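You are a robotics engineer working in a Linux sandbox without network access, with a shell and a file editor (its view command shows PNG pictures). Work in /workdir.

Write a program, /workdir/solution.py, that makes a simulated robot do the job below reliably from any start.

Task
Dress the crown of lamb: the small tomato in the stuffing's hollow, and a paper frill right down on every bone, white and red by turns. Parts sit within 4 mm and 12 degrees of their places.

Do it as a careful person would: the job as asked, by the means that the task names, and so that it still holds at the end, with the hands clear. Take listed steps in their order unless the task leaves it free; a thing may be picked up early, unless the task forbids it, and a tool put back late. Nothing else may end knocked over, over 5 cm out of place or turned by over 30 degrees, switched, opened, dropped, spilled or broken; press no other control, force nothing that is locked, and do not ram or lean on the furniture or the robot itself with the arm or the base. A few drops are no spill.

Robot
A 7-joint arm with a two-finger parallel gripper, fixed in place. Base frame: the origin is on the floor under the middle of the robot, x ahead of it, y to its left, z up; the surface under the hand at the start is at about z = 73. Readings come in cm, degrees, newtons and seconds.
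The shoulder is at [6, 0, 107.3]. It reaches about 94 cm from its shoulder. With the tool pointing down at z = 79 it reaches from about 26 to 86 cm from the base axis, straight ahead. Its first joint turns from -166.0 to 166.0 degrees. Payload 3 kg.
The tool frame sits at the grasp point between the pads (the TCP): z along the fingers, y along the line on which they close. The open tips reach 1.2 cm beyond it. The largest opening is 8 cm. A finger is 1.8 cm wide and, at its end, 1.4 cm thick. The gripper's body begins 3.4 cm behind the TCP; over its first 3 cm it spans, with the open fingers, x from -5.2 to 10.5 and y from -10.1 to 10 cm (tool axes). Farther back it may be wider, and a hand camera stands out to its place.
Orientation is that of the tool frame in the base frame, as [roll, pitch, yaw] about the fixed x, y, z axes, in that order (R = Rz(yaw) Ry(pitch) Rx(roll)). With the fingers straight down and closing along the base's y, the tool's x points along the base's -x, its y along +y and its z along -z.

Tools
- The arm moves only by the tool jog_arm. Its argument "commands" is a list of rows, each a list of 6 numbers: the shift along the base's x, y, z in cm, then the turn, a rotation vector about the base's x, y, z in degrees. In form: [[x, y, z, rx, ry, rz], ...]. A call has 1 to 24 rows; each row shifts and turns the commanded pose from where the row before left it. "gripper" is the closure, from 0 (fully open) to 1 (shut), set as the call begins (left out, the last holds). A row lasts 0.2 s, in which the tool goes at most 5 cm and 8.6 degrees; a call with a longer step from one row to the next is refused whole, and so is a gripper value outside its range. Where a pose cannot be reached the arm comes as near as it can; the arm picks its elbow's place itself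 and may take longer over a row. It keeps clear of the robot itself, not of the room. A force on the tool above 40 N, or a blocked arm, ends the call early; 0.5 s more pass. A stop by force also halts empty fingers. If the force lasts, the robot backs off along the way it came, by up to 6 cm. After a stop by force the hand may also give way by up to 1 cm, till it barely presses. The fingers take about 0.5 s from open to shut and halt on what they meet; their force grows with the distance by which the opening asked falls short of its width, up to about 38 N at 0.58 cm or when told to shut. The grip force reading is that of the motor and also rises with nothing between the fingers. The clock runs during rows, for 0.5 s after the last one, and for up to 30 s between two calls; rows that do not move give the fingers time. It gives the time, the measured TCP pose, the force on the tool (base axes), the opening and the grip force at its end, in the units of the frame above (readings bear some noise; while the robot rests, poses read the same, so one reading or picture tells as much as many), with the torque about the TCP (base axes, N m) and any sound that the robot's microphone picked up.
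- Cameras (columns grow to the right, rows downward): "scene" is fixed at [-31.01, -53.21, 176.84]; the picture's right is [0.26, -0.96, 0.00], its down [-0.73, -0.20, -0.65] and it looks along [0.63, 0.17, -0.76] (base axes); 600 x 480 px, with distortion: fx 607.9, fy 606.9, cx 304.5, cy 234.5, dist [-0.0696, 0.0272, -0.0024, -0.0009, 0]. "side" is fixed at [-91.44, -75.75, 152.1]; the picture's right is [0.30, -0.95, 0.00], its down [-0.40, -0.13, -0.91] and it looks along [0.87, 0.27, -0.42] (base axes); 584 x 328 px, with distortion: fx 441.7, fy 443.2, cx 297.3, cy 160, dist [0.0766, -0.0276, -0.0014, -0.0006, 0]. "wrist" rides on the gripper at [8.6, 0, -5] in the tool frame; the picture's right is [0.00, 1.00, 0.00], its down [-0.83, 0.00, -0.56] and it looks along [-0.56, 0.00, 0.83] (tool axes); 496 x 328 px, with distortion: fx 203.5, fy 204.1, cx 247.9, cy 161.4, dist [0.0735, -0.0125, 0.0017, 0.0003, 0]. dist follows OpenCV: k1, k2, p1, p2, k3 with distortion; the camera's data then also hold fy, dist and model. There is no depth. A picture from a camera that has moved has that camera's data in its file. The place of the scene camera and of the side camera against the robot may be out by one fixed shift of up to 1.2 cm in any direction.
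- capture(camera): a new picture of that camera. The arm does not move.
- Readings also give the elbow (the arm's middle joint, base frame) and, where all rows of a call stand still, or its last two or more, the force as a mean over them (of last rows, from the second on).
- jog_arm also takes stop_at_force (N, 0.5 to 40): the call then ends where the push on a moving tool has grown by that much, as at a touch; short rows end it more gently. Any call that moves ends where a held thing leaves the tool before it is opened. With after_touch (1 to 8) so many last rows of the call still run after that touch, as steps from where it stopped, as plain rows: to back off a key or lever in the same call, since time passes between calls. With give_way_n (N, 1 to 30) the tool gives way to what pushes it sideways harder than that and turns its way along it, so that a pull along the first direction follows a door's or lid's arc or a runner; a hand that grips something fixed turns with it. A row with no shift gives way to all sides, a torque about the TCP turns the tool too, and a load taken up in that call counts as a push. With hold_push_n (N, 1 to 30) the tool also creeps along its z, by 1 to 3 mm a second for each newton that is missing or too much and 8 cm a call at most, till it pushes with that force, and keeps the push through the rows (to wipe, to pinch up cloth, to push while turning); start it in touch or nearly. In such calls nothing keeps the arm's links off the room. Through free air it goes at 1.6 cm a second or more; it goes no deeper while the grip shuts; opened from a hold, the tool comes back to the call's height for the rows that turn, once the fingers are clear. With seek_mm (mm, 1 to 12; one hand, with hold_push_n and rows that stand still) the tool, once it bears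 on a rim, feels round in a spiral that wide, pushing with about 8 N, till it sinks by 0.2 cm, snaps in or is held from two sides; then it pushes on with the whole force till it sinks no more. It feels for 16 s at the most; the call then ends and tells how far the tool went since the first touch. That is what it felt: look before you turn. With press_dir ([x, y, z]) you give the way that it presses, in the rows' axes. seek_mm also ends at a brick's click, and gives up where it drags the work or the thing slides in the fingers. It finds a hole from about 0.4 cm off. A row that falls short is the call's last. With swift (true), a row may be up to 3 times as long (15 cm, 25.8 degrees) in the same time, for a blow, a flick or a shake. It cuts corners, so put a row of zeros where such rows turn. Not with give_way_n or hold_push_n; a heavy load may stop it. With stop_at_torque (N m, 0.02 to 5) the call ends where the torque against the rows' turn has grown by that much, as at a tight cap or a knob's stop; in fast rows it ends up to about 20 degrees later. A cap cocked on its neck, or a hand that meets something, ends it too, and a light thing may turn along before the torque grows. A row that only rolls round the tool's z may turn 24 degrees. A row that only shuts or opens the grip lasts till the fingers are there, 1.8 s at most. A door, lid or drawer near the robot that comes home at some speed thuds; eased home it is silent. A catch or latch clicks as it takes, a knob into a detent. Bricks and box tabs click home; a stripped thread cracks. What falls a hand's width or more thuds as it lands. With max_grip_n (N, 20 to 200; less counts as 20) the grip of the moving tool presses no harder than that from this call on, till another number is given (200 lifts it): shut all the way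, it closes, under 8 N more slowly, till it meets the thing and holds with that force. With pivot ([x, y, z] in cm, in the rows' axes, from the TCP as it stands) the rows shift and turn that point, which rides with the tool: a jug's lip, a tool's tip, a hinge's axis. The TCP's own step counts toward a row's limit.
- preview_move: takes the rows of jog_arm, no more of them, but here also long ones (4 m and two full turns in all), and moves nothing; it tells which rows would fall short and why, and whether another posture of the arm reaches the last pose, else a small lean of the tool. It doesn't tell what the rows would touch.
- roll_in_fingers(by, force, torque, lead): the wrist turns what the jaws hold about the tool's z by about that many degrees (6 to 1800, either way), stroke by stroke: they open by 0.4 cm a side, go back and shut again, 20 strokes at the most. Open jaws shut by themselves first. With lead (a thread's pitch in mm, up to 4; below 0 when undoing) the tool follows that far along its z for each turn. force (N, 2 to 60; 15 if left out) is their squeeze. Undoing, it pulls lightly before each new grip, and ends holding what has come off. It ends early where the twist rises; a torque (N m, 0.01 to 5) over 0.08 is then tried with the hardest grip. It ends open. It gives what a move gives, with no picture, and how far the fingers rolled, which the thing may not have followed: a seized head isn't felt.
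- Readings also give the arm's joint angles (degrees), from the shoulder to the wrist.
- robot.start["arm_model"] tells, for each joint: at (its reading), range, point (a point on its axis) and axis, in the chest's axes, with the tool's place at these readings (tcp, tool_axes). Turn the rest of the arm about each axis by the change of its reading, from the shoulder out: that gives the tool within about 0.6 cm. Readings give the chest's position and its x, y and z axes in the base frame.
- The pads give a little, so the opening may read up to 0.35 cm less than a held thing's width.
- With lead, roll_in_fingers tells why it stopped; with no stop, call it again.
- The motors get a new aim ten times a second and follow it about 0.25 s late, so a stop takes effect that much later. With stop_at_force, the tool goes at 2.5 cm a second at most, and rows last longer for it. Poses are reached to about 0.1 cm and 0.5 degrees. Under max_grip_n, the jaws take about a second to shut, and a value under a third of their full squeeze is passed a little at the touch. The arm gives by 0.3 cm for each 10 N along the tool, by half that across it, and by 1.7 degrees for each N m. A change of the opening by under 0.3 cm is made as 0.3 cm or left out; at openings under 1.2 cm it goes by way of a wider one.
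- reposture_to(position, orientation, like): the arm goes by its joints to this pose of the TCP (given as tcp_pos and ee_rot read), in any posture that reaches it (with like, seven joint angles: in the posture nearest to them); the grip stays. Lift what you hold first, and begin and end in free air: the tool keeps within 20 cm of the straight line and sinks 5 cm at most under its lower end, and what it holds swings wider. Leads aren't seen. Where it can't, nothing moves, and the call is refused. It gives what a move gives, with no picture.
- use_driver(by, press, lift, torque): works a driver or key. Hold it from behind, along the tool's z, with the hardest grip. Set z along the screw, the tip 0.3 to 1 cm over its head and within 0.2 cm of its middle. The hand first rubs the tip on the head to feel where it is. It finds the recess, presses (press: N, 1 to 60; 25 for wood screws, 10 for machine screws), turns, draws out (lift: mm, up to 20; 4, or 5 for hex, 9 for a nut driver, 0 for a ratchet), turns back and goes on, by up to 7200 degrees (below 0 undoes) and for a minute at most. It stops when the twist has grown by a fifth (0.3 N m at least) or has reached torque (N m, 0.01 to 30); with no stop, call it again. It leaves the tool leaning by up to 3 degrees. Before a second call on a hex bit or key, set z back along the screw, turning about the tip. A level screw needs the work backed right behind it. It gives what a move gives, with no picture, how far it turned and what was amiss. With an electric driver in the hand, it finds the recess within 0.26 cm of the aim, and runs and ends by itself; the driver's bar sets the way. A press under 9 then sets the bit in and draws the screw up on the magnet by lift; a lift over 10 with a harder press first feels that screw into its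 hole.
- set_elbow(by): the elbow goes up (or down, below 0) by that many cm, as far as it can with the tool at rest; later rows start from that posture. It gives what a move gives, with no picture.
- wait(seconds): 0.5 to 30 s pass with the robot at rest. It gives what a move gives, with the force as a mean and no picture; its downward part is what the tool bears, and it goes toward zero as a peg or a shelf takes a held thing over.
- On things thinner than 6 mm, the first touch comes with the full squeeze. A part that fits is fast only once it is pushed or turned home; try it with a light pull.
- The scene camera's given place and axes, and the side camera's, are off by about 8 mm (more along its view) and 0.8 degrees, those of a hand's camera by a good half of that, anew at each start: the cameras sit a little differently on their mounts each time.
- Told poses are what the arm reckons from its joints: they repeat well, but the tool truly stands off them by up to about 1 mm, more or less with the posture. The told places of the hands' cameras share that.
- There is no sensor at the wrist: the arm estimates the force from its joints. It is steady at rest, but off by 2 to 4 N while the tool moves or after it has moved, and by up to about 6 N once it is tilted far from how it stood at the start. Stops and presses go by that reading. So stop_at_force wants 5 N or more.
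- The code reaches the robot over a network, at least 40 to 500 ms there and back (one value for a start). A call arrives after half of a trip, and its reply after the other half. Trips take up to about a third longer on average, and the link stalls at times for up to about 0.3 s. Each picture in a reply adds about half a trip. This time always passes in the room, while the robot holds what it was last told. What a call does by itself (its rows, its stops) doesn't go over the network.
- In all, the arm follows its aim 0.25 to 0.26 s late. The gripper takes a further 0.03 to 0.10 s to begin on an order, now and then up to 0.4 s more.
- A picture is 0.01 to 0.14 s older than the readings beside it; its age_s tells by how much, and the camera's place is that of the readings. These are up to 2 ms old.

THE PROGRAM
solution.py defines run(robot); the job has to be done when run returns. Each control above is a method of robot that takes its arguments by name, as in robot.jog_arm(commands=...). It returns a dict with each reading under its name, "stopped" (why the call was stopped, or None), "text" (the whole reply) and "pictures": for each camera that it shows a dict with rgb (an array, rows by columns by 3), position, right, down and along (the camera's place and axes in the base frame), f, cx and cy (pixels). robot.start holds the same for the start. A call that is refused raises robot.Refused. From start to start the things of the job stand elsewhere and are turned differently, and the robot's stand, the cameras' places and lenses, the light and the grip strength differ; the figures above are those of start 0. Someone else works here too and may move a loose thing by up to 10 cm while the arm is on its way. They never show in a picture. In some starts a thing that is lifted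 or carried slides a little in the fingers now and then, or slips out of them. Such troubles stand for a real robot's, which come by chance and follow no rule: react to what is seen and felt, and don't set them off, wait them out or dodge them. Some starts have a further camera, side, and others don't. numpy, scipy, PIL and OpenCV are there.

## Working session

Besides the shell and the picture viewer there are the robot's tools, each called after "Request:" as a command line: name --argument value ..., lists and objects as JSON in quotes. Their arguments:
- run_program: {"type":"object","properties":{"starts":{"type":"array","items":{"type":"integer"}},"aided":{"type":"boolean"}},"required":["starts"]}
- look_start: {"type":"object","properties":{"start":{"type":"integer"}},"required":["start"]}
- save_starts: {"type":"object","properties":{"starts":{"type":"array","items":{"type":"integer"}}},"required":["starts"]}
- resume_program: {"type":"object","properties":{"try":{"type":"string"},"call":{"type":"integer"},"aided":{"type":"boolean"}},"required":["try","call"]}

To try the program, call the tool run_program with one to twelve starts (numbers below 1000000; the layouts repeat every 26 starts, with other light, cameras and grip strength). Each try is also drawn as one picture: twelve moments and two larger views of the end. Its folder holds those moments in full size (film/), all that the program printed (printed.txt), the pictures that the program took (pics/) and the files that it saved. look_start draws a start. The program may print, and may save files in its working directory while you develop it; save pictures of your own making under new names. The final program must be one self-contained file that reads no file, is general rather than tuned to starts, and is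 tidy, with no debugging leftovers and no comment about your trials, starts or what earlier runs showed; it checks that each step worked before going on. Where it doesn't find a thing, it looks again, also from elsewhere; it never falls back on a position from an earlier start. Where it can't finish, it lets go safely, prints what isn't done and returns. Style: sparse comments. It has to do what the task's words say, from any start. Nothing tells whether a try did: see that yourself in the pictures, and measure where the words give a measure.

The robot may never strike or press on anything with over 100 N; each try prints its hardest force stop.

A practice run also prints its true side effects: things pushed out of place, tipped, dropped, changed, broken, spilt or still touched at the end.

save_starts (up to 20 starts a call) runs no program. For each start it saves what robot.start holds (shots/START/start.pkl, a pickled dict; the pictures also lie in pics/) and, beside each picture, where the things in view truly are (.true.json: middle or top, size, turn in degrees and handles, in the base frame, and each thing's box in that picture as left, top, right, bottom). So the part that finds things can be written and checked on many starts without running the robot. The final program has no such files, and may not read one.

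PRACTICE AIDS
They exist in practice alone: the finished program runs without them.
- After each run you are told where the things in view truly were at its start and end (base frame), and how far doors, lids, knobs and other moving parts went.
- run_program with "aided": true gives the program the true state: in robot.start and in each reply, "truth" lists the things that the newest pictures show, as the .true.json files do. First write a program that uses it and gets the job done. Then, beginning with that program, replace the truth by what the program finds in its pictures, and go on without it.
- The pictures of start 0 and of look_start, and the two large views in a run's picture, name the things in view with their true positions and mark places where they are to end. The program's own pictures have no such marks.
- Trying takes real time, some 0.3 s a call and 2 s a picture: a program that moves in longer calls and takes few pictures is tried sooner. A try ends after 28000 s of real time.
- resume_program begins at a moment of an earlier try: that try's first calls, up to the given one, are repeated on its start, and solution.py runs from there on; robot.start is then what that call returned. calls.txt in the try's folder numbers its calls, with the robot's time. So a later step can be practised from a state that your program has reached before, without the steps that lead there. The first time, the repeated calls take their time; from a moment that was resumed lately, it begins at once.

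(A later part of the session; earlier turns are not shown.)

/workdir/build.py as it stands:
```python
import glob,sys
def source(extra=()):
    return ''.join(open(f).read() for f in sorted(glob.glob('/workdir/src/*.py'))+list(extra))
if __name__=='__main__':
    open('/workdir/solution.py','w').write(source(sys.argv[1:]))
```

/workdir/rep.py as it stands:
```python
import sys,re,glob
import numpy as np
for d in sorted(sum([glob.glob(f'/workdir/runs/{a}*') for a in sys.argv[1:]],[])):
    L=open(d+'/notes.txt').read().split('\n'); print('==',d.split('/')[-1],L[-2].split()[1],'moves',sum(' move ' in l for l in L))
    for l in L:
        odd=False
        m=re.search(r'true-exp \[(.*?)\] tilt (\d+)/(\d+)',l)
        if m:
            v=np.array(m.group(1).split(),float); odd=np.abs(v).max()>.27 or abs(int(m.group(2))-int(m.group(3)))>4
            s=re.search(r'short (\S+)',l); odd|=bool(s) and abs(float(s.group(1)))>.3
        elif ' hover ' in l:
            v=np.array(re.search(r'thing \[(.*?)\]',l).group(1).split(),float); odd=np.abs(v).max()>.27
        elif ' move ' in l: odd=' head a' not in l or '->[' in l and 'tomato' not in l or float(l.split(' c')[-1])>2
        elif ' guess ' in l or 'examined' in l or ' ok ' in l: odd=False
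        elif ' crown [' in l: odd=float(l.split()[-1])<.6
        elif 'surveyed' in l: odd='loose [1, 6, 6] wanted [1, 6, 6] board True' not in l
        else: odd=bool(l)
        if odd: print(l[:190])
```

```bash
cd /workdir && cat src/f_chain.py src/g_space.py src/h_arm.py
```

```text
class Chain:
    """Kinematics of the arm, for many postures at once."""

    def __init__(self, start):
        model, chest = start['arm_model'], np.array(start['chest position'], float)
        self.home = np.array(model['at'], float)
        self.limits = np.array(model['range'], float) + [5, -5]
        self.limits[3, 0] = 36
        self.points = np.array(model['point'], float) + chest
        self.axes = unit(model['axis'])
        self.tcp = np.array(model['tcp'], float) + chest
        self.tool = Rotation.from_matrix(np.array(model['tool_axes'], float).T).as_matrix()
        self.shoulder = self.points[0]
        self.skew = np.cross(np.eye(3), self.axes[:, None])

    def forward(self, joints):
        """Tool place and orientation, and each joint's point and axis."""
        angles = np.radians(joints - self.home)[..., None, None]
        turns = np.eye(3) + np.sin(angles) * self.skew + (1 - np.cos(angles)) * (self.skew @ self.skew)
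        total, place = np.eye(3), np.broadcast_to(self.shoulder, (len(joints), 3))
        points, axes = [], []
        for i, after in enumerate([*self.points[1:], self.tcp]):
            total = total @ turns[:, i]
            points.append(place)
            axes.append(total @ self.axes[i])
            place = place + total @ (after - self.points[i])
        return place, total @ self.tool, np.stack(points, 1), np.stack(axes, 1)

    def inverse(self, places, turns, seed=None):
        """Elbow-up postures for the poses, and whether each pose is reached."""
        joints = self.guess(places, turns) if seed is None else np.array(np.broadcast_to(seed, (len(places), 7)))
        busy, reached = np.arange(len(places)), np.zeros(len(places), bool)
        for _ in range(30):
            q = joints[busy]
            place, tool, points, axes = self.forward(q)
            error = np.hstack([places[busy] - place, 20 * np.radians(turn_between(tool, turns[busy]))])
            done = norm(error) < 0.03
            reached[busy[done]] = True
            jacobian = np.concatenate([np.cross(axes, place[:, None] - points), 20 * axes], 2)
            normal = jacobian @ np.swapaxes(jacobian, 1, 2) + 1.5 * np.eye(7)
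            pull = jacobian @ error[..., None]
            normal[:, 2, 2] += 400
            pull[:, 2, 0] -= 400 * np.radians(q[:, 2])
            step = np.degrees(np.linalg.solve(normal, pull)[..., 0])
            step *= np.minimum(1, 25 / np.maximum(abs(step).max(1, keepdims=True), 1e-9))
            busy = busy[~done]
            joints[busy] = np.clip((q + step)[~done], *self.limits.T)
            if not len(busy):
                break
        return joints, reached

    def guess(self, places, turns):
        heading = bearing(places - self.shoulder)
        roll = bearing(np.stack([turns[:, 1, 1] - turns[:, 0, 0], -turns[:, 1, 0] - turns[:, 0, 1]], -1))
        joints = np.tile([0.0, 30, 0, 100, 0, 50, 0], (len(places), 1))
        joints[:, 0], joints[:, 6] = heading, wrap(heading - roll + 45) - 45
        return joints

    def balls(self, joints):
        """The wrist, forearm and elbow as balls: centres and radii."""
        place, tool, points, axes = self.forward(joints)
        wrist, along, across = points[:, 5], axes[:, 4], axes[:, 5]
        elbow, neck = points[:, 3], place - 21 * tool[..., 2]
        balls = [(wrist - across, 5.6), (wrist + 7.3 * across, 6.0), (wrist + 7.5 * across - 7 * along, 5.2),
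                 (wrist + 6 * across - 13 * along, 5.5), (wrist + 2 * across - 19 * along, 6.2),
                 (wrist - 26 * along, 6.5), (elbow, 11.0), (neck, 5.0), ((neck + wrist) / 2, 5.2),
                 (neck - 4.5 * tool[..., 2], 5.4)]
        return np.stack([b[0] for b in balls], 1), np.array([b[1] for b in balls])


def strain(joints):
    """How near each posture is to a stretched or folded elbow, a straight wrist or the end of the last joint."""
    elbow, wrist, roll = joints[:, 3], joints[:, 5], joints[:, 6]
    parts = [(55 - elbow) / 25, (elbow - 145) / 15, (25 - abs(wrist)) / 18, (abs(roll + 45) - 140) / 25]
    return (np.maximum(parts, 0) ** 2).sum(0)


def box_distance(points, boxes):
    """Signed distance from each point to the nearest of the boxes."""
    beyond = np.maximum(boxes[:, 0] - points[:, None], points[:, None] - boxes[:, 1])
    return (norm(np.maximum(beyond, 0)) + np.minimum(beyond.max(-1), 0)).min(1)


class Space:
    """Solids and balls that the hand and the arm have to keep clear of, and poses at which a step has failed."""
    FAR = 5.0

    def __init__(self, chain, solids, balls, failed):
        self.chain, self.solids, self.failed = chain, solids, failed
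        column = chain.shoulder * [1, 1, 0] + np.outer(np.arange(76.0, 116, 8), UP), np.full(5, 12.0)
        self.centres, self.radii = (np.concatenate(part) for part in zip(column, *balls))
        ends = corners(HAND_BOXES)
        self.hand_points = np.concatenate([ends.reshape(-1, 3)] + [ends[:2].reshape(-1, 3) * [1, share, 1]
                                                                   for share in (0.15, 0.45, 0.75)])

    def from_solids(self, points):
        return np.min([solid.distance(points) for solid in self.solids], 0)

    def hand_room(self, places, turns, gaps, held=None):
        """For each pose the clearance of the fingers, and that of the hand with what it holds."""
        gaps = np.broadcast_to(gaps, len(places))
        if len(places) > 400:
            halves = zip(*(np.array_split(part, 2) for part in (places, turns, gaps)))
            return np.concatenate([self.hand_room(*half, held) for half in halves], 1)
        boxes = HAND_BOXES if held is None else np.concatenate([HAND_BOXES, [held]])
        points = self.hand_points if held is None else np.concatenate([self.hand_points, corners(held)])
        shut = finger_corners(0)[[0, 3, 4, 7]].reshape(-1, 3)
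        tips = shut + gaps[:, None, None] / 2 * np.outer(np.repeat([1, -1], 16), [0, 1, 0])
        back = np.swapaxes(turns, 1, 2)
        fingers = np.minimum(self.from_solids(places[:, None] + tips @ back).min(1), self.FAR)
        hand = np.minimum(self.from_solids(places[:, None] + points @ back).min(1), self.FAR)
        outside = np.maximum(np.maximum(places.min(0) - self.centres, self.centres - places.max(0)), 0)
        near = norm(outside) - self.radii < 23
        local, radii = (self.centres[near] - places[:, None]) @ turns, self.radii[near]
        close = (abs(local - [2.9, 0, -5.5]) < np.add.outer(radii + self.FAR, [8.2, 10.5, 10.5])).all(-1)
        pose, ball = np.nonzero(close)
        local = local[close]
        np.minimum.at(hand, pose, box_distance(local, boxes) - radii[ball])
        local[:, 1] = abs(local[:, 1]) - gaps[pose] / 2
        close = norm(local) - radii[ball] < 8
        np.minimum.at(fingers, pose[close], box_distance(local[close], FINGER_BOXES) - radii[ball[close]])
        return fingers, hand

    def arm_room(self, joints):
        centres, radii = self.chain.balls(joints)
        apart = cdist(centres.reshape(-1, 3), self.centres[5:]) - self.radii[5:]
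        from_balls = apart.min(1, initial=99).reshape(len(joints), -1)
        return (np.minimum(self.from_solids(centres), from_balls) - radii).min(1)

    def room(self, joints, gap, held=None):
        places, turns, _, _ = self.chain.forward(joints)
        return np.minimum(np.minimum(*self.hand_room(places, turns, gap, held)), self.arm_room(joints))

    def between(self, start, end, step=2.0):
        """Postures from one to another, so close that no part of the hand goes much over a step."""
        places, turns, _, _ = self.chain.forward(np.linspace(start, end, 9))
        way = norm(np.diff(places, axis=0)) + 0.22 * norm(turn_between(turns[:-1], turns[1:]))
        return np.linspace(start, end, int(8 * way.max() / step) + 2)

    def exits(self, end):
        """Postures over one end of a way, some of them drawn toward the robot; None for those out of reach."""
        (place,), (tool,), _, _ = self.chain.forward(end[None])
        pull, height = grid([0, 8, 18], TABLE + np.array([12, 17, 22, 27, 33, 40])).T
        inward = unit((self.chain.shoulder - place) * [1, 1, 0])
        places = place + np.outer(np.maximum(height - place[2], 2), UP) + np.outer(pull, inward)
        joints, reached = self.chain.inverse(places, np.array([tool] * len(places)), end)
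        return [posture if good else None for posture, good in zip(joints, reached)]

    def arcs(self, ends, centre):
        places, line = self.chain.forward(ends)[0], np.linspace(*ends, 7)
        first, last = bearing(places - centre)
        sweep = wrap(last - first)
        for sweep, least, rise in grid([sweep, sweep - np.copysign(360, sweep)], [15, 11.5], [0, 4]):
            radii = np.maximum(np.linspace(*norm((places - centre)[:, :2]), 7), least)
            arc = centre + radii[:, None] * level(np.linspace(first, first + sweep, 7))
            arc[:, 2] = places[:, 2].max() + rise
            joints, reached = self.chain.inverse(arc, self.chain.forward(line)[1], line)
            if reached.all():
                yield joints

    def detours(self, ends, centre):
        """Postures to go by: none, the same exit at both ends, an arc round the centre, and any two exits."""
        yield ()
        exits = [self.exits(end) for end in ends]
        arcs = () if centre is None else self.arcs(ends, centre)
        for detour in itertools.chain(zip(*exits), arcs, itertools.product(*exits)):
            if all(posture is not None for posture in detour):
                yield detour

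    def route(self, start, goal, gap, held=None, centre=None):
        """Postures that lead from start to goal, if it can be done with ample room and not over the centre."""
        ends = np.array([start, goal])
        places, end_room = self.chain.forward(ends)[0], self.room(ends, gap, held) - 0.25

        @cache
        def fault(first, second):
            path = self.between(np.array(first), np.array(second))
            passed, room = self.chain.forward(path)[0], self.room(path, gap, held)
            for grade, growth, ample in ((3, 0.03, 1.0), (2, 0.12, 2.0)):
                if (room < np.minimum((end_room + growth * norm(passed[:, None] - places)).min(1), ample)).any():
                    return grade
            if centre is None:
                return 0
            return int(norm((passed - centre)[:, :2]).min() < min(9.8, norm((places - centre)[:, :2]).min() - 0.4))

        best, least = None, 3
        for detour in self.detours(ends, centre):
            stops = [start, *detour, goal]
            legs = [(tuple(first), tuple(second)) for first, second in zip(stops, stops[1:])]
            if all(fault(*leg) < least for leg in [legs[-1], *legs]):
                best, least = stops, max(fault(*leg) for leg in legs)
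            if least == 0:
                break
        if best is None:
            raise NoWay('no free way leads there')
        return best


class Arm:
    """The robot's controls, with its last readings."""

    def __init__(self, robot):
        self.robot, self.chain = robot, Chain(robot.start)
        self.read(robot.start)
        view = View(robot.start['pictures']['wrist'])
        self.eye_at, self.eye_axes = (view.at - self.place) @ self.turn, self.turn.T @ view.axes
        self.mount = np.zeros(6)

    def read(self, reply):
        self.place = np.array(reply['tcp_pos'], float)
        self.turn = Rotation.from_euler('xyz', reply['ee_rot'], degrees=True).as_matrix()
        self.joints, self.gap = np.array(reply['joint angles'], float), reply['finger_gap']
        self.stopped, self.force = bool(reply.get('stopped')), reply['grasp_force']
        self.holding = self.force > 0.7

    def posture(self):
        return self.chain.inverse(self.place[None], self.turn[None])[0][0]

    def follow(self, places, turns, **options):
        """Go through the poses, one to a row; False if the arm was stopped."""
        places, turns = np.concatenate([[self.place], places]), np.concatenate([[self.turn], turns])
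        rows = np.hstack([np.diff(places, axis=0), turn_between(turns[:-1], turns[1:])]).tolist()
        for first in range(0, len(rows), 24):
            self.read(self.robot.jog_arm(commands=rows[first:first + 24], **options))
            if self.stopped:
                return False
        return True

    def straight(self, place, tool=None, step=2.0, **options):
        swing = turn_between(self.turn, self.turn if tool is None else tool)
        count = int(max(norm(place - self.place) / step, norm(swing) / min(4 * step, 6))) + 1
        shares = np.arange(1, count + 1)[:, None] / count
        return self.follow(self.place + shares * (place - self.place), turn(shares * swing) @ self.turn, **options)

    def settle(self, place, tool):
        for _ in range(2):
            if norm(place - self.place) > 0.06 or norm(turn_between(self.turn, tool)) > 0.35:
                self.straight(place, tool)
        if norm(place - self.place) > 0.3 or norm(turn_between(self.turn, tool)) > 1.5:
            raise Trouble('the arm did not reach its place')

    def travel(self, space, place, tool, held=None, avoid=None):
        goal, reached = self.chain.inverse(place[None], tool[None])
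        if not reached[0]:
            raise NoWay('a place is out of reach')
        self.centre_elbow(space, held)
        stops = space.route(self.posture(), goal[0], self.gap, held, avoid)
        legs = [space.between(a, b, 0.5) for a, b in zip(stops, stops[1:])]
        places, turns, _, _ = self.chain.forward(np.concatenate(legs))
        keep = spaced(places, turns)
        places[-1], turns[-1] = place, tool
        if not self.follow(places[keep], turns[keep]) or norm(place - self.place) > 2:
            raise Trouble('the arm was stopped on its way')
        self.centre_elbow(space, held)

    def centre_elbow(self, space, held):
        """Bring the arm back to the posture that the clearances were reckoned for."""
        postures = np.array([self.joints, self.posture()])
        actual, wanted = self.chain.balls(postures)[0]
        if norm(actual - wanted).max() < 5 and abs(self.joints[2]) < 40:
            return
        room = space.room(np.linspace(*postures, 12), self.gap, held)
        if room.min() > 1.5:
            angles = Rotation.from_matrix(self.turn).as_euler('xyz', degrees=True)
            try:
                self.read(self.robot.reposture_to(position=self.place.tolist(), orientation=angles.tolist(),
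                                                  like=postures[1].tolist()))
            except self.robot.Refused:
                pass

    def grip(self, gap):
        self.read(self.robot.jog_arm(commands=[[0.0] * 6], gripper=float(np.clip(1 - gap / 8, 0, 1))))

    def squeeze(self, gaps, force):
        """Close to one opening after the other till the grip has this force; small changes go by way of a wider one."""
        for gap in gaps:
            if self.gap < gap + 0.35:
                self.grip(gap + 0.75)
            self.grip(gap)
            if self.force >= force:
                return

    def look(self, camera='wrist'):
        view = View(self.robot.capture(camera=camera)['pictures'][camera])
        if camera == 'wrist':
            view.correct(self.mount)
            view.hide(finger_corners(self.gap) @ self.turn.T + self.place, 7)
        return view

    def tool_for_eye(self, eyes, axes):
        turns = axes @ self.eye_axes.T
        return eyes - turns @ self.eye_at, turns


def spaced(places, turns):
    """Indices of poses that lie at most one row's step apart."""
    keep, last = [], 0
    for index in range(1, len(places) - 1):
        pause = norm(places[index + 1] - places[index]) < 1e-6
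        if pause or norm(places[index + 1] - places[last]) > 4 or norm(turn_between(turns[last], turns[index + 1])) > 7.5:
            keep += [index] * (1 + pause)
            last = index
    return keep + [len(places) - 1] * 2
```

```bash
cd /workdir && cat src/i_scene.py
```

```text
class Scene:
    """What is known of the table, and the looking that keeps it up to date."""

    def __init__(self, arm):
        self.arm, self.chain = arm, arm.chain
        self.crown = self.room = self.board = self.wood = self.clutter = self.tomato = None
        self.loose, self.seated, self.failed, self.play = [], {}, [], 0.27

    def known(self):
        return [thing for thing in (self.tomato, *self.seated.values(), *self.loose) if thing]

    def space(self, without=None):
        solids = [Level(TABLE + CLUTTER_HEIGHT if self.clutter is None else TABLE)]
        solids += (self.room.uprights if self.room else []) + [thing for thing in (self.crown, self.board) if thing]
        balls = [thing.balls() for thing in (self.crown, self.board, *self.known()) if thing and thing is not without]
        return Space(self.chain, solids, balls + ([] if self.clutter is None else [self.clutter]), self.failed)

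    def wanted(self, colour):
        """How many things of a colour are not yet in place."""
        if colour == 'tomato':
            return int(self.tomato is None)
        return 6 - sum(frill.colour == colour for frill in self.seated.values())

    def lying(self, colour):
        return [thing for thing in self.loose if thing.colour == colour]

    def missing(self, colour):
        return self.wanted(colour) > len(self.lying(colour))

    def undone(self):
        parts = ['the tomato is not in the hollow'] * self.wanted('tomato')
        parts += [f'{12 - len(self.seated)} of the bones have no frill right down'] * (len(self.seated) < 12)
        turns = {(bone + (frill.colour == 'red')) % 2 for bone, frill in self.seated.items()}
        return parts + ['the colours do not go by turns'] * (len(turns) > 1)

    def look(self):
        view = self.arm.look()
        if self.wood:
            view.sort_colours(self.wood)
        return view

    def spot_crown(self):
        """Rough place of the crown; the hand is turned aside for another look if need be."""
        arm = self.arm
        views = [View(picture) for picture in arm.robot.start['pictures'].values()]
        place, tool = arm.place, arm.turn
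        for swing in (-15, 15, -30, None):
            spot, score = max(map(spot_crown, views), key=lambda found: found[1])
            if score > 0.5:
                return spot
            if swing is not None:
                arm.travel(self.space(), turn(swing * UP) @ place + 8 * UP, turn(swing * UP) @ tool)
                views = [arm.look('scene'), arm.look()]
        raise Trouble('the crown was not found')

    def find_crown(self):
        """Look at the crown from all round: where it stands, and what is on it."""
        arm, known = self.arm, self.crown
        spot = known.platter if known else self.spot_crown()
        heading = bearing(spot - self.chain.shoulder)
        arm.travel(self.space(), spot + 32 * UP, frame(-UP, -level(heading)))
        views = [self.look()]
        spot, _ = find_platter(views, spot, 12 if known else 8)
        for extra in (0, 35):
            for yaw, lean in ((-90, 0.15), (-20, -0.2), (20, 0.15), (90, 0.15), (165, 0.0)):
                ahead = level(heading + yaw + extra)
                arm.travel(self.space(), spot + 24 * UP, frame(lean * ahead - UP, -ahead))
                views.append(self.look())
            spot, _ = find_platter(views, spot, 3)
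            crown, mount, share = fit_crown(views, spot, arm.mount, 100 if known else 1.5)
            note('crown', crown.values.round(2), mount.round(2), round(share, 2))
            if share > 0.55:
                break
        if share < 0.45:
            raise Trouble('the bones were not found')
        if not known or cdist(crown.tips, known.tips).min(1).max() > 0.2:
            self.crown = crown
        if not known:
            arm.mount, self.wood = mount, wood_warmth(views, crown)
            for view in views:
                view.sort_colours(self.wood)
            self.room = Room(views, crown, self.chain.shoulder)
        self.read_crown(views)
        return views

    def read_crown(self, views):
        """Note the frills on the bones and the tomato in the hollow; what sits askew counts as loose."""
        crown, self.seated, self.tomato = self.crown, {}, None
        self.loose = [thing for thing in self.loose if thing.middle[2] < TABLE + 8]
        for bone in np.flatnonzero(dressed_bones(views, crown)):
            redness = np.median([filled(crown.frill(bone, 'red'), view) for view in views])
            frill = crown.frill(bone, 'red' if redness > 0 else 'white')
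            seen, share = measured(frill, views, crown, None)
            note(' ok seat', bone, frill.colour, red=redness, share=share, up=(seen.head - frill.head) @ frill.axis, off=norm(seen.head - frill.head))
            if share > 0.4 and (seen.head - frill.head) @ frill.axis > 0.4:
                self.loose.append(frill.put(seen.head, frill.axis))
            else:
                self.seated[bone] = frill
        tomato, share = measured(Tomato(crown.hollow), views, crown, None)
        note(' ok tomato', share=share, off=tomato.middle - crown.hollow)
        if share > 0.45 and norm((tomato.middle - crown.hollow)[:2]) < (0.38 if self.seated else self.play):
            self.tomato = tomato
        elif share > 0.45:
            self.loose.append(tomato)
            self.play = min(self.play + 0.04, 0.38)

    def stations(self, targets, distance, elevations):
        """Reachable and free poses from which the hand's camera looks at one of the targets."""
        index, azimuth, elevation, roll = grid(np.arange(len(targets)), np.arange(0.0, 360, 45), elevations,
                                               np.arange(0.0, 360, 45)).T
        back = np.cos(np.radians(elevation))[:, None] * level(azimuth) + np.outer(np.sin(np.radians(elevation)), UP)
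        eyes, axes = targets[index.astype(int)] + distance * back, frame(-back, level(roll))
        places, turns = self.arm.tool_for_eye(eyes, axes)
        good = np.flatnonzero(turns[:, 2, 2] < -0.65)
        joints, reached = self.chain.inverse(places[good], turns[good])
        usable = reached & (strain(joints) < 1) & (self.space().room(joints, self.arm.gap) > 2)
        return eyes[good[usable]], axes[good[usable]], joints[usable]

    def effort(self, joints):
        return 0.006 * abs(joints - self.arm.joints).max(1) + strain(joints)

    def look_from(self, eye, axes):
        """A list with the picture from this pose; empty if the arm cannot get there."""
        try:
            self.arm.travel(self.space(), *self.arm.tool_for_eye(eye, axes))
        except NoWay:
            return []
        return [self.look()]

    def look_beside(self, view):
        """Two more pictures, from a step to the side and a step up or down in the picture."""
        arm, space, others = self.arm, self.space(), []
        place, tool = arm.place, arm.turn
        for side in unit(view.axes.T[:2] * [1, 1, 0]):
            places = place + np.outer([2.5, -2.5], side)
            joints, reached = self.chain.inverse(places, np.array([tool, tool]), arm.joints)
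            arm.straight(places[np.argmax(np.minimum(space.room(joints, arm.gap), 3) + 3 * reached - strain(joints))])
            others.append(self.look())
        return others

    def covers(self, eye, axes, points):
        """Whether a camera at this pose would show each point well."""
        local = (points - eye) @ axes
        x, y = (local[:, :2] / np.maximum(local[:, 2:], 0.1)).T
        inside = (abs(x) < 0.9) & (y > -0.6) & ((y < 0.15) | ((y < 0.6) & (abs(x) < 0.15)))
        return inside & (unit(eye - points)[:, 2] > 0.75) & ~self.crown.hides(eye, points)

    def table_spots(self, step):
        """Places on the table, within the arm's reach, at which a thing may lie."""
        span = np.arange(-46, 46.1, step)
        spots = self.crown.platter + grid(span, span, [0.0])
        radius = norm(spots - self.crown.platter)
        open_table = ndi.binary_dilation(self.room.bare, iterations=6)
        good = (radius > 9) & ((radius < 15) | (radius < 48) & self.room.look_up(open_table, spots))
        good &= norm((spots - self.chain.shoulder)[:, :2]) < 93
        for upright in self.room.uprights:
            good &= upright.distance(spots) > 0
        return spots[good]

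    def tour(self):
        """Pictures of the table, each from where most is to be seen that the earlier ones left out."""
        cells = self.table_spots(3) + 3 * UP
        need = np.exp(-norm(cells - self.crown.middle) / 40)
        eyes, axes, joints = self.stations(self.table_spots(11.5), 32, [68.0, 86.0])
        cover = np.array([self.covers(eye, tool, cells) for eye, tool in zip(eyes, axes)]).reshape(-1, len(cells))
        unused = np.ones(len(eyes), bool)
        while unused.any():
            best = np.argmax(np.where(unused, cover @ need / need.sum() - 0.05 * self.effort(joints), -9))
            need, unused = need * np.where(cover[best], 0.3, 1), unused & (norm(eyes - eyes[best]) > 8)
            yield from self.look_from(eyes[best], axes[best])

    def find_loose(self, crown_views):
        """Find the things that are not yet in place, and what else stands about."""
        mains, others, points, examined = [], [], np.zeros((0, 3)), []
        self.arm.grip(8)
        for view in self.tour():
            beside = self.look_beside(view)
            mains, others = mains + [view], others + beside
            points = np.concatenate([points, raised_points(view, beside)])
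            if len(mains) == 8:
                self.loose = [thing for thing in self.loose if thing.middle[2] > TABLE + 8]
            elif len(mains) not in (12, 16):
                continue
            self.board = find_board(mains, self.crown)
            guesses = self.take_stock(mains, mains + others, self.table_candidates(points))
            guesses += self.take_stock(crown_views, crown_views, self.crown_candidates())
            self.map_clutter(mains + others, points)
            for guess, share in sorted(guesses, key=lambda pair: -pair[1]):
                fresh = len(examined) < len(mains) and all(norm(guess.head - head) > 2 for head in examined)
                if fresh and (share > 0.45 or len(mains) == 16) and self.missing(guess.colour) and not overlap(guess, self.known()):
                    examined.append(guess.head)
                    self.examine(guess)
            self.map_clutter(mains + others, points)
            if len(mains) == 16 or not any(map(self.missing, COLOURS)):
                return

    def table_candidates(self, points):
        return snapped((snapped(points, 1.0)[:, None] + grid(*[np.arange(-1, 1.1, 0.5)] * 3)).reshape(-1, 3), 0.5)

    def crown_candidates(self):
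        span = np.arange(-13, 13.1, 0.5)
        return self.crown.middle + grid(span, span, np.concatenate([np.arange(1.5, 5, 0.5), np.arange(9.5, 16, 0.5)]))

    def open_spots(self, spots):
        """Those of the spots at which the middle of a loose thing could be."""
        crown, height = self.crown, spots[:, 2] - TABLE
        spots = spots[(height > 0.9) & ((height < 6.5) | (height < 16) & (norm((spots - crown.middle)[:, :2]) < 9))]
        for solid in (crown, *self.room.uprights):
            spots = spots[solid.distance(spots) > 0.3]
        for thing in (crown, *self.known()):
            spots = spots[away_from(spots, *thing.balls()) > 0.6]
        return spots

    def take_stock(self, mains, views, spots):
        """Note the things that the views leave no doubt of, and give the doubtful ones with their support."""
        guesses = []
        for colour in filter(self.missing, COLOURS):
            for thing, share in find_things(colour, mains, views, self.crown, self.board, self.open_spots(spots)):
                if thing.sure and self.missing(colour) and not overlap(thing, self.known()):
                    self.loose.append(thing)
                else:
                    guesses.append((thing, share))
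                share > 0.4 and not thing.sure and note('  guess', colour, thing.middle.round(1), thing.axis.round(2), share=share)
        return guesses

    def examine(self, guess):
        """Look at a doubtful thing from near by and from three sides, and note it if it is one."""
        for distance in (19, 24, 30):
            eyes, axes, joints = self.stations(guess.middle[None], distance, [55.0, 68.0, 82.0])
            free = np.array([not self.crown.hides(eye, guess.inside()).any() for eye in eyes], bool)
            rays = unit(eyes - guess.middle)
            if free.any() and (rays[free] @ rays[free].T).min() < 0.85:
                break
        else:
            return False
        views, apart = [], np.where(free, 0.6, -9)
        for _ in range(6):
            if len(views) < 3:
                best = np.argmax(apart + 0.3 * rays[:, 2] - 0.15 * self.effort(joints))
                views += self.look_from(eyes[best], axes[best])
                apart = np.minimum(apart, norm(rays - rays[best]))
        spots = self.open_spots(guess.head + grid(*[np.arange(-3.2, 3.3, 0.4)] * 3))
        for thing, share in find_things(guess.colour, views, views, self.crown, self.board, spots)[:1]:
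            note('  examined', thing.colour, thing.middle.round(1), thing.axis.round(2), round(share, 2))
            if share > 0.42 and not overlap(thing, self.known()):
                self.loose.append(thing)
                return True
        return False

    def map_clutter(self, views, points):
        """Columns of balls under the raised points that no known thing accounts for."""
        crown = self.crown
        points = points[(norm((points - crown.platter)[:, :2]) > PLATTER_RADIUS + 1.5) & (points[:, 2] > TABLE + 0.8)]
        for thing in self.loose:
            points = points[away_from(points, *thing.balls()) > 1.8]
        for solid in filter(None, [self.board, *self.room.uprights]):
            points = points[solid.distance(points) > 2.8]
        wooden = seen = 0
        for view in views:
            uv = view.project(points)
            shown = view.shows(uv) & ~crown.hides(view.at, points)
            wooden, seen = wooden + shown * sample(view.wood, uv), seen + shown
        points = points[(wooden < 0.6 * seen) | (points[:, 2] < TABLE + 2.2)]
        points = points[cKDTree(points).query_ball_point(points, 1.5, return_length=True) > 15]
        columns = snapped((snapped(points, 1.4)[:, None] - np.outer(np.arange(0, 21, 1.4), UP)).reshape(-1, 3), 1.4)
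        columns = columns[columns[:, 2] > TABLE]
        self.clutter = columns, np.full(len(columns), 0.9)

    def free_spots(self, count):
        """Places on bare wood, in easy reach and well clear of everything, to put a thing down."""
        space, spots = self.space(), self.table_spots(2)
        spots = spots[self.room.look_up(ndi.binary_erosion(self.room.bare, iterations=8), spots)]
        clear = away_from(spots + 2 * UP, space.centres, space.radii)
        if self.board:
            clear = np.minimum(clear, self.board.distance(spots))
        score = np.minimum(clear, 11) + 0.3 * np.minimum(space.from_solids(spots + 24 * UP), 24)
        score -= 0.25 * abs(norm((spots - self.chain.shoulder)[:, :2]) - 54)
        chosen, free = [], clear > 5
        while free.any() and len(chosen) < count:
            chosen.append(spots[np.argmax(np.where(free, score, -np.inf))])
            free &= norm(spots - chosen[-1]) > 12
        return chosen
```

```bash
cd /workdir && cat src/j_plan.py src/k_job.py; cat pm.py; cat t_plan.py
```

```text
class Grip:
    """A way to hold a thing: its axes and the place of its head in the tool frame, and the openings of the fingers."""

    def __init__(self, axes, head, shut, taking, leaving, cost):
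        self.axes, self.head, self.cost = axes, head, cost
        self.shut, self.taking, self.leaving = shut, taking, leaving

    def held(self, thing, place, tool):
        """The thing as it sits in a hand at this pose."""
        return thing.put(place + tool @ self.head, tool @ self.axes[:, 2])

    def box(self, thing):
        centres, radii = self.held(thing, np.zeros(3), np.eye(3)).balls()
        return np.array([(centres - radii[:, None]).min(0), (centres + radii[:, None]).max(0)])


def side_grip(angle, beyond, below_head, shut, taking, leaving, cost):
    """Pads on two sides, with the fingers at an angle to the thing's axis and the thing beyond the pads' middle."""
    axis = turn([0, -angle, 0]) @ -UP
    return Grip(frame(axis, [0, 1, 0]), beyond * UP + below_head * axis, shut, taking, leaving,
                cost + 0.2 * (angle / 45) ** 2)


def skew_grip(axes, beyond):
    """A frill pinched aslant, by its head or, at a great skew, from end to end; good only for moving it aside."""
    axis = axes[:, 2]
    facing, skew = np.array([0, np.copysign(1, axis[1]), 0]), abs(axis[1])
    head, width = np.array([-0.75 * skew * np.sign(axis[0]), 0, beyond]) * [-1, 1, 1], 2.6
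    if skew > 0.7:
        ends = np.array([-HEAD_AT * axis - TUBE_RADIUS * unit(facing - skew * axis), 0.95 * facing])
        head, width = beyond * UP - ends.mean(0), (ends[1] - ends[0]) @ facing
    cost = 1 + beyond + 1.5 * skew + 9 * (0.67 < skew < 0.85)
    return Grip(axes, head, width - np.array([0.25, 0.55, 0.85]), width + 0.9, width + 1.3, cost)


ANGLES = [sign * angle for angle in (10, 20, 30, 37.5, 45, 52.5, 60, 75, 90) for sign in (1, -1)]
TOMATO_GRIPS = [side_grip(angle, beyond, 0, np.arange(4.43, 4.1, -0.05), 6.5, 5.5, 0)
                for angle in (0, -15, 15, -30, 30) for beyond in (0.5, 0.8)]
FRILL_GRIPS = [side_grip(angle, beyond, 0, (2.22, 2.12), 4.0, 3.6, beyond / 4)
               for angle in [0, *ANGLES] for beyond in (0, 0.6)]
FRILL_GRIPS += [side_grip(angle, 0.7, 2.0, (1.38, 1.3), 3.6, 3.6, 0.4) for angle in ANGLES if abs(angle) > 40]
FRILL_GRIPS += [side_grip(angle, 0.5, 2.7, (1.38, 1.3), 3.6, 3.6, -1.5) for angle in (-150, 150, -165, 165)]


def shortfall(room, ample):
    return np.maximum(1 - room / ample, 0) ** 2


def pose_costs(space, places, turns, gaps, way):
    """How tight or strained each pose is, with the straight way out of it; infinite where it cannot be had."""
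    costs = np.where(turns[:, 2, 2] < -0.4, 0.1 * (1 + turns[:, 2, 2]), np.inf)
    fingers, hand = np.full((2, len(places)), space.FAR)
    for distance in (0, 1.2, 3, LIFT):
        live = np.flatnonzero(np.isfinite(costs))
        if len(live):
            room = space.hand_room(places[live] + distance * way, turns[live], gaps[live])
            fingers[live], hand[live] = np.minimum([fingers[live], hand[live]], room)
            costs[(fingers < 0.08) | (hand < 0.25)] = np.inf
    costs += 1.5 * shortfall(fingers, 0.9) + 2 * shortfall(hand, 1.8)
    for place, tool in space.failed:
        costs += 1.5 * ((norm(places - place) < 2) & (np.einsum('nij,ij->n', turns, tool) > 2.8))
    joints = np.zeros((len(places), 7))
    for distance in (0, LIFT):
        live = np.flatnonzero(np.isfinite(costs))
        if len(live):
            joints[live], reached = space.chain.inverse(places[live] + distance * way, turns[live],
                                                        joints[live] if distance else None)
            room = space.arm_room(joints[live])
            costs[live] += np.where(reached & (room > 0.5), shortfall(room, 4) + strain(joints[live]) / 2, np.inf)
    return costs


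class Options:
    """For each grip the best pose of the hand that holds a thing at its place."""

    def __init__(self, space, thing, grips, way=UP, taking=True, spins=np.arange(0.0, 360, 7.5)):
        self.thing, self.grips, self.way = thing, grips, way
        turns = frame(thing.axis, square_to(thing.axis, spins)) @ np.array([[grip.axes.T] for grip in grips])
        places = thing.head - np.einsum('gsij,gj->gsi', turns, [grip.head for grip in grips])
        gaps = np.repeat([grip.taking if taking else grip.leaving for grip in grips], len(spins))
        costs = pose_costs(space, places.reshape(-1, 3), turns.reshape(-1, 3, 3), gaps, way).reshape(len(grips), -1)
        best = np.arange(len(grips)), costs.argmin(1)
        self.costs, self.places, self.turns = costs[best] + [grip.cost / 2 for grip in grips], places[best], turns[best]


def skew_options(space, frill):
    """The dozen best ways to pinch a frill that is in a tight corner."""
    yaw, lean, tip = grid(np.arange(0.0, 360, 7.5), np.arange(-48.0, 49, 6), [0, -12, 12, -28, 28]).T
    turns = frame(-UP, level(yaw)) @ turn(np.outer(lean, [0, 1, 0])) @ turn(np.outer(tip, [1, 0, 0]))
    own = frame(frill.axis, square_to(frill.axis, 0.0))
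    grips = [skew_grip(tool.T @ own, beyond) for tool in turns for beyond in (0.5, 0.8)]
    costs = Options(space, frill, grips, spins=np.zeros(1)).costs + [grip.cost / 2 for grip in grips]
    return Options(space, frill, [grips[index] for index in np.argsort(costs)[:12]], spins=np.zeros(1))


class Move:
    """A thing taken from one place to another with one grip; the cost includes what then remains to be done."""

    def __init__(self, source, target, bone=None, remains=0.0):
        best = np.argmin(source.costs + target.costs)
        self.cost, self.grip, self.bone = source.costs[best] + target.costs[best] + remains, source.grips[best], bone
        self.thing, self.goal = source.thing, target.thing
        self.taken, self.left = ((end.places[best], end.turns[best], end.way) for end in (source, target))


def cheapest(moves):
    return min(moves, key=lambda move: move.cost)


def plan_tomato(scene):
    tomato = scene.lying('tomato')[0]
    space = scene.space(tomato)
    source = Options(space, tomato, TOMATO_GRIPS)
    return Move(source, Options(space, Tomato(scene.crown.hollow + DROP * UP), TOMATO_GRIPS, taking=False))


def open_bones(scene, colour):
    """The bare bones on which a frill of this colour would keep the colours by turns."""
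    return [bone for bone in range(12) if bone not in scene.seated
            and all(((bone - other) % 2 == 0) == (frill.colour == colour) for other, frill in scene.seated.items())]


def rests(scene, colour, count):
    """A thing as it could be put down at free places: upright, and a frill also lying in several directions."""
    spots = scene.free_spots(count)
    if colour == 'tomato':
        return [Tomato(spot + TOMATO_MIDDLE * UP) for spot in spots]
    both = [Frill(colour, spot, level(heading)).rests(TABLE) for spot in spots for heading in np.arange(0.0, 360, 60)]
    return [standing for standing, _, _ in both[::6]] + [lying for _, lying, _ in both]


def raised(thing, height=DROP):
    return thing.put(thing.head + height * UP, thing.axis)


def plan_frill(scene, colour):
    """The easiest move of the best pairing of frills and bones; a frill that suits no bone is first put down anew."""
    crown, space, frills = scene.crown, scene.space(), scene.lying(colour)
    bones = {bone: Options(space, crown.frill(bone, colour), FRILL_GRIPS, crown.axes[bone], False)
             for bone in open_bones(scene, colour)}

    def onto_bones(source):
        return [Move(source, target, bone) for bone, target in bones.items()]

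    sources = [Options(scene.space(frill), frill, FRILL_GRIPS, frill.axis if frill.axis[2] > 0.9 else UP) for frill in frills]
    direct = np.array([onto_bones(source) for source in sources])
    best = cheapest(direct[linear_sum_assignment([[min(move.cost, 5) for move in row] for row in direct])])
    if best.cost < 2.0:
        return best
    stages = []
    for rest in rests(scene, colour, 3):
        source = Options(space, rest, FRILL_GRIPS)
        onward = [Move(source, stage, None, remains) for stage, remains in stages if stage.thing.upright]
        stages.append((Options(space, raised(rest), FRILL_GRIPS), 1.5 + cheapest(onto_bones(source) + onward).cost))
    if any(frill.axis[2] < -0.7 for frill in frills):
        tipped = [(stage.thing.put(stage.thing.head, stage.thing.axis - 0.8 * UP), remains)
                  for stage, remains in stages if not stage.thing.upright]
        stages += [(Options(space, frill, FRILL_GRIPS), remains + 0.5) for frill, remains in tipped]
    moves = [*direct.ravel()] + [Move(source, stage, None, remains) for source in sources for stage, remains in stages]
    if cheapest(moves).cost > 6:
        for source in (skew_options(scene.space(frill), frill) for frill in frills):
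            moves += [Move(source, Options(space, stage.thing, source.grips), None, remains) for stage, remains in stages]
    return cheapest(moves)


class Job:
    """The moves of the job, each checked before the next."""

    def __init__(self, robot):
        self.arm = Arm(robot)
        self.scene = Scene(self.arm)
        self.move, self.moves_left, self.least_clear = None, 40, 1.02

    @contextmanager
    def visiting(self, place, tool, way):
        """Bring the hand to the way in to a pose, and draw it back out afterwards, whatever happens."""
        arm, scene = self.arm, self.scene
        load = (self.move.grip.box(self.move.thing), scene.crown.middle) if arm.holding else ()
        scene.failed.append((place, tool))
        arm.travel(scene.space(), place + LIFT * way, tool, *load)
        try:
            yield
            scene.failed.pop()
        finally:
            out = arm.place + (LIFT - (arm.place - place) @ way) * way
            if not arm.straight(out, tool, step=1.0):
                arm.straight(out, tool, step=1.0)

    def take(self, move):
        arm, scene, thing = self.arm, self.scene, move.thing
        place, tool, way = move.taken
        arm.grip(move.grip.taking)
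        self.move = move
        with self.visiting(place, tool, way):
            view = scene.look()
            seen, share = thing.fitted([view], (0.7, 0.5, 0.35, 0.25), resting=True)
            shift = (seen.head - thing.head) * (share > 0.4)
            note('hover', thing=thing, seen=seen, share=share, fill=filled(seen, view))
            if absent(thing, view, scene.crown) or norm(shift) > 0.9:
                raise Trouble('a thing is no longer where it was')
            if norm(shift) > 0.3:
                place = place + shift
                arm.straight(place + LIFT * way, tool)
            if not arm.straight(place, tool, step=0.5, stop_at_force=8):
                raise Trouble('the hand met something on its way down')
            arm.settle(place, tool)
            arm.squeeze(move.grip.shut, 1.8 if thing.colour == 'tomato' else 4)
            if not arm.holding:
                arm.grip(move.grip.taking)
                raise Trouble('the fingers closed on nothing')
            scene.loose.remove(thing)
            scene.look()
            note('gripped', move=move)
        self.check_hold()

    def check_hold(self):
        if not self.arm.holding:
            raise Trouble('a thing slipped out of the fingers')

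    def check_crown(self, view):
        crown = self.scene.crown
        clear = crown.stands_out(view, [bone in self.scene.seated for bone in range(12)])
        note(' ok stands', clear=clear)
        if clear < self.least_clear:
            self.least_clear = clear - 0.03
            raise Trouble('the crown is no longer where it was')

    def put_on_bone(self, move):
        arm, scene = self.arm, self.scene
        place, tool, way = move.left
        with self.visiting(place, tool, way):
            arm.straight(place + (SEAT_DEPTH + 1.0) * way, tool, step=1.0)
            arm.settle(place + (SEAT_DEPTH + 1.0) * way, tool)
            self.check_hold()
            view = scene.look()
            note('arrived', move=move)
            self.check_crown(view)
            if not arm.straight(place + (SEAT_DEPTH - 0.8) * way, tool, step=0.25, stop_at_force=7):
                raise Trouble('a frill missed its bone')
            scene.look()
            note('entered', move=move)
            arm.straight(place, tool, step=0.25, stop_at_force=7)
            self.check_hold()
            if (arm.place - place) @ way > 0.6:
                raise Trouble('a frill did not go down')
            arm.grip(move.grip.leaving)
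        view = scene.look()
        note('left', move=move)
        if absent(move.goal, view, scene.crown):
            raise Trouble('a frill did not stay on its bone')
        scene.seated[move.bone] = move.goal

    def put_down(self, grip, place, tool, way):
        arm = self.arm
        with self.visiting(place, tool, way):
            self.check_hold()
            self.scene.look()
            note('arrived', move=self.move)
            if arm.straight(place, tool, step=0.4, stop_at_force=7):
                arm.settle(place, tool)
            arm.grip(grip.leaving)

    def carry(self, move):
        scene = self.scene
        note('move', move=move)
        self.moves_left -= 1
        self.take(move)
        if move.bone is not None:
            return self.put_on_bone(move)
        self.put_down(move.grip, *move.left)
        if move.thing.colour == 'tomato':
            scene.tomato = move.goal
            scene.find_crown()
        elif not scene.examine(move.goal):
            raise Trouble('a frill is not where it was put')

    def free_hand(self):
        """Put down on bare table whatever the hand still holds."""
        if self.arm.holding:
            grip, space = self.move.grip, self.scene.space()
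            choices = [Options(space, raised(rest, 0.4), [grip]) for rest in rests(self.scene, self.move.thing.colour, 5)]
            best = min(choices, key=lambda choice: choice.costs[0] + 0.5 * (not choice.thing.upright), default=None)
            if best is None or not np.isfinite(best.costs[0]):
                raise Trouble('there is no place to put a thing down')
            self.put_down(grip, best.places[0], best.turns[0], UP)

    def next_move(self, colours):
        scene = self.scene
        for colour in colours:
            if self.moves_left > 0 and scene.wanted(colour) > 0 and scene.lying(colour):
                move = plan_tomato(scene) if colour == 'tomato' else plan_frill(scene, colour)
                if np.isfinite(move.cost):
                    return move
        return None

    def attempt(self, tomato_first):
        """Take stock and do all that can be done; True if the crown was found fully dressed."""
        scene = self.scene
        self.free_hand()
        views = scene.find_crown()
        if not scene.undone():
            return True
        scene.find_loose(views)
        note('surveyed', scene=scene)
        while move := self.next_move(COLOURS[:1] if tomato_first and scene.wanted('tomato') else COLOURS):
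            self.carry(move)
        return False

    def work(self):
        idle, best = 0, 0
        while idle < 5:
            try:
                if self.attempt(tomato_first=idle < 3):
                    return
            except (Trouble, self.arm.robot.Refused) as trouble:
                print(f'Looking again: {trouble}.')
                note('TROUBLE', trouble)
            placed = len(self.scene.seated) + bool(self.scene.tomato)
            idle, best = (0, placed) if placed > best else (idle + 1, best)

    def withdraw(self):
        arm = self.arm
        try:
            self.free_hand()
            arm.travel(self.scene.space(), np.append(arm.place[:2], max(arm.place[2], TABLE + 30)), arm.turn)
        except (Trouble, arm.robot.Refused) as trouble:
            print(f'While withdrawing: {trouble}.')


def run(robot):
    job = Job(robot)
    job.work()
    job.withdraw()
    undone = job.scene.undone()
    print('Not done: ' + '; '.join(undone) + '.' if undone else 'The crown is dressed.')
from lib import *
def model(k):
    start,sc=pickle.load(open(f'/workdir/models/{k}.pkl','rb')); sc.chain=Chain(start); sc.play=.27; sc.failed=[]
    sc.home=np.array(start['joint angles'],float); return sc
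def layouts(): return sorted(int(f.split('/')[-1][:-4]) for f in glob.glob('/workdir/models/*.pkl'))
def tell(m):
    g=m.grip; a=np.degrees(np.arctan2(g.axes[0,2],-g.axes[2,2])); tilt=lambda R:np.degrees(np.arccos(-R[2,2]))
    kind='skew%.0f'%np.degrees(np.arcsin(g.axes[1,2])) if len(g.shut)==3 else 'tube' if g.shut[0]<2 else 'head'
    return f"[{m.thing.colour[0]} {m.thing.middle[:2].round(0)} {kind} a{a:.0f} t{tilt(m.taken[1]):.0f}/{tilt(m.left[1]):.0f} ->{m.bone if m.bone is not None else 'stand' if m.goal.upright else 'lay'} c{m.cost:.1f}]"
def commit(sc,m):
    sc.loose.remove(m.thing)
    if m.thing.colour=='tomato': sc.tomato=m.goal
    elif m.bone is None: sc.loose.append(m.goal.put(m.goal.head-DROP*UP,m.goal.axis))
    else: sc.seated[m.bone]=m.goal
from pm import *
def routed(sc,m,q):
    ch=sc.chain; sp=sc.space(); t0=time.time()
    a=ch.inverse((m.taken[0]+LIFT*m.taken[2])[None],m.taken[1][None])[0][0]; b=ch.inverse((m.left[0]+LIFT*m.left[2])[None],m.left[1][None])[0][0]
    try:
        sp.route(q,a,m.grip.taking); sp=sc.space(m.thing); st=sp.route(a,b,2.3,m.grip.box(m.thing),sc.crown.middle)
        P=ch.forward(np.concatenate([sp.between(x,y) for x,y in zip(st,st[1:])]))[0]; r=norm((P-sc.crown.middle)[:,:2])
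        o='X' if r.min()<min(9.8,min(r[0],r[-1])-.4) else ''
    except NoWay: o='NOWAY'
    return b,o+(f'({time.time()-t0:.0f}s)' if time.time()-t0>3 else '')
if __name__=='__main__':
  for s in [int(a) for a in sys.argv[1:]] or layouts():
    sc=model(s); t0=time.time(); o=[]; q=sc.home
    for col in COLOURS:
        for k in range(14):
            if not sc.lying(col) or not sc.wanted(col): break
            m=plan_tomato(sc) if col=='tomato' else plan_frill(sc,col)
            if not np.isfinite(m.cost): o.append('INF'+tell(m)); break
            q,r=routed(sc,m,q)
            if m.cost>2 or r: o.append(tell(m)*int(m.cost>2)+r)
            commit(sc,m)
    print(s,len(sc.seated),'%.0fs'%(time.time()-t0),' '.join(o),flush=True)
```

```bash
cd /workdir && cat t_why.py; cat lib.py; ls runs | tail -12; ls runs/020_start25 | head -20; python rep.py 020 | grep -v "row 1[0-9]: the force" | awk '/start25/,0' | head -60
```

```text
from t_plan import *
def why(sc,thing,grips,way=UP,taking=True,n=6,without=None,sel=None):
    space=sc.space(without or thing); spins=np.arange(0.,360,7.5); rows=[]
    for g in grips:
        a=np.degrees(np.arctan2(g.axes[0,2],-g.axes[2,2]))
        if sel and not sel(a,g): continue
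        R=frame(thing.axis,square_to(thing.axis,spins))@g.axes.T; P=thing.head-R@g.head
        r=np.min([space.hand_room(P+d*way,R,g.taking if taking else g.leaving) for d in (0,1.2,3,7)],0); J,ok=sc.chain.inverse(P,R); ar=space.arm_room(J); st=strain(J)
        q=np.minimum.reduce([r[0]*3,r[1],ar/2,np.where(ok,9,-3),np.where(R[:,2,2]<-.4,9,-9)]); k=q.argmax()
        hs=[round(float(s.distance(P[k]+space.hand_points@R[k].T).min()),1) for s in space.solids]
        rows.append((q[k],f"a{a:.0f} k{np.degrees(np.arcsin(g.axes[1,2])):.0f} d{g.head[2]:.1f} shut{g.shut[0]:.1f} z{(sc.M@R[k][:,2]).round(2)} x{(sc.M@R[k][:,0]).round(2)} f{r[0][k]:.2f} h{r[1][k]:.2f} arm{ar[k]:.1f} ok{ok[k]} strain{st[k]:.1f} J{J[k].round(0)} solids{hs}"))
    for q,t in sorted(rows,key=lambda r:-r[0])[:n]: print('  ',t)
def ups(sc):
    for u in sc.room.uprights: print('upright',(sc.M@(u.point-sc.crown.middle)).round(1),(sc.M@u.normal).round(2),[(sc.M@(u.point+e*u.along-sc.crown.middle)).round(1) for e in u.ends if np.isfinite(e)])
def at(sc,xy): return min(sc.loose,key=lambda f:norm((sc.M@(f.middle-sc.crown.middle))[:2]-xy))
if __name__=='__main__':
    sc=model(0); ups(sc); f=at(sc,[14,35]); sc.loose=[f]; why(sc,f,FRILL_GRIPS)
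    sc=model(12); ups(sc); f=at(sc,[1,16]); why(sc,f,FRILL_GRIPS+SKEW_GRIPS); print(sc.M@f.axis)
    sp=sc.free_spot(f); h=bearing(sp-sc.chain.shoulder)
    for yaw in (90,180,0):
        print(yaw); g=Frill('white',sp,level(h+yaw)).rests(TABLE)[1]; why(sc,g,FRILL_GRIPS,sel=lambda a,g:abs(a)<61,n=4)
    f=at(sc,[10,40]); sc.loose=[f]; print(sc.M@f.axis,sc.M@(f.head-sc.crown.middle)); why(sc,f,SKEW_GRIPS)
import build as _b, pickle, glob, os, time, sys
open('/tmp/sol_lib.py','w').write(_b.source())
exec(compile(_b.source(),'/tmp/sol_lib.py','exec'))
020_start19
020_start20
020_start21
020_start22
020_start23
020_start25
021_start22
022_start22
023_start22
024_start22
025_start22
026_start22
calls.txt
film
film.png
log.pkl
notes.txt
pics
printed.txt
solution.py
== 020_start25 t890/816 moves 16
   call 77 jog_arm stopped in row 7: the held thing left the tool;  at [55.52, -22.62, 81.32] []
  76 t117/126 TROUBLE a thing slipped out of the fingers
 271 t461/438 move white [58.  10.5 74.1] ax[-0.59 -0.8   0.12] skew79 a92 t42/42 ->[ 37.  -33.1  74.2] c8.5
 275 t485/449 TROUBLE the hand met something on its way down
 347 t588/529 surveyed loose [0, 1, 6] wanted [0, 1, 6] board True clutter 671
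 366 t632/581 move white [58.  10.5 74.1] ax[-0.58 -0.8   0.12] skew-65 a-85 t12/12 ->[ 37.  -33.1  74.2] c6.7
 440 t764/705 arrived true-exp [-0.28  0.03  0.07] tilt 16/16 gap 2.39 f 6.8
```

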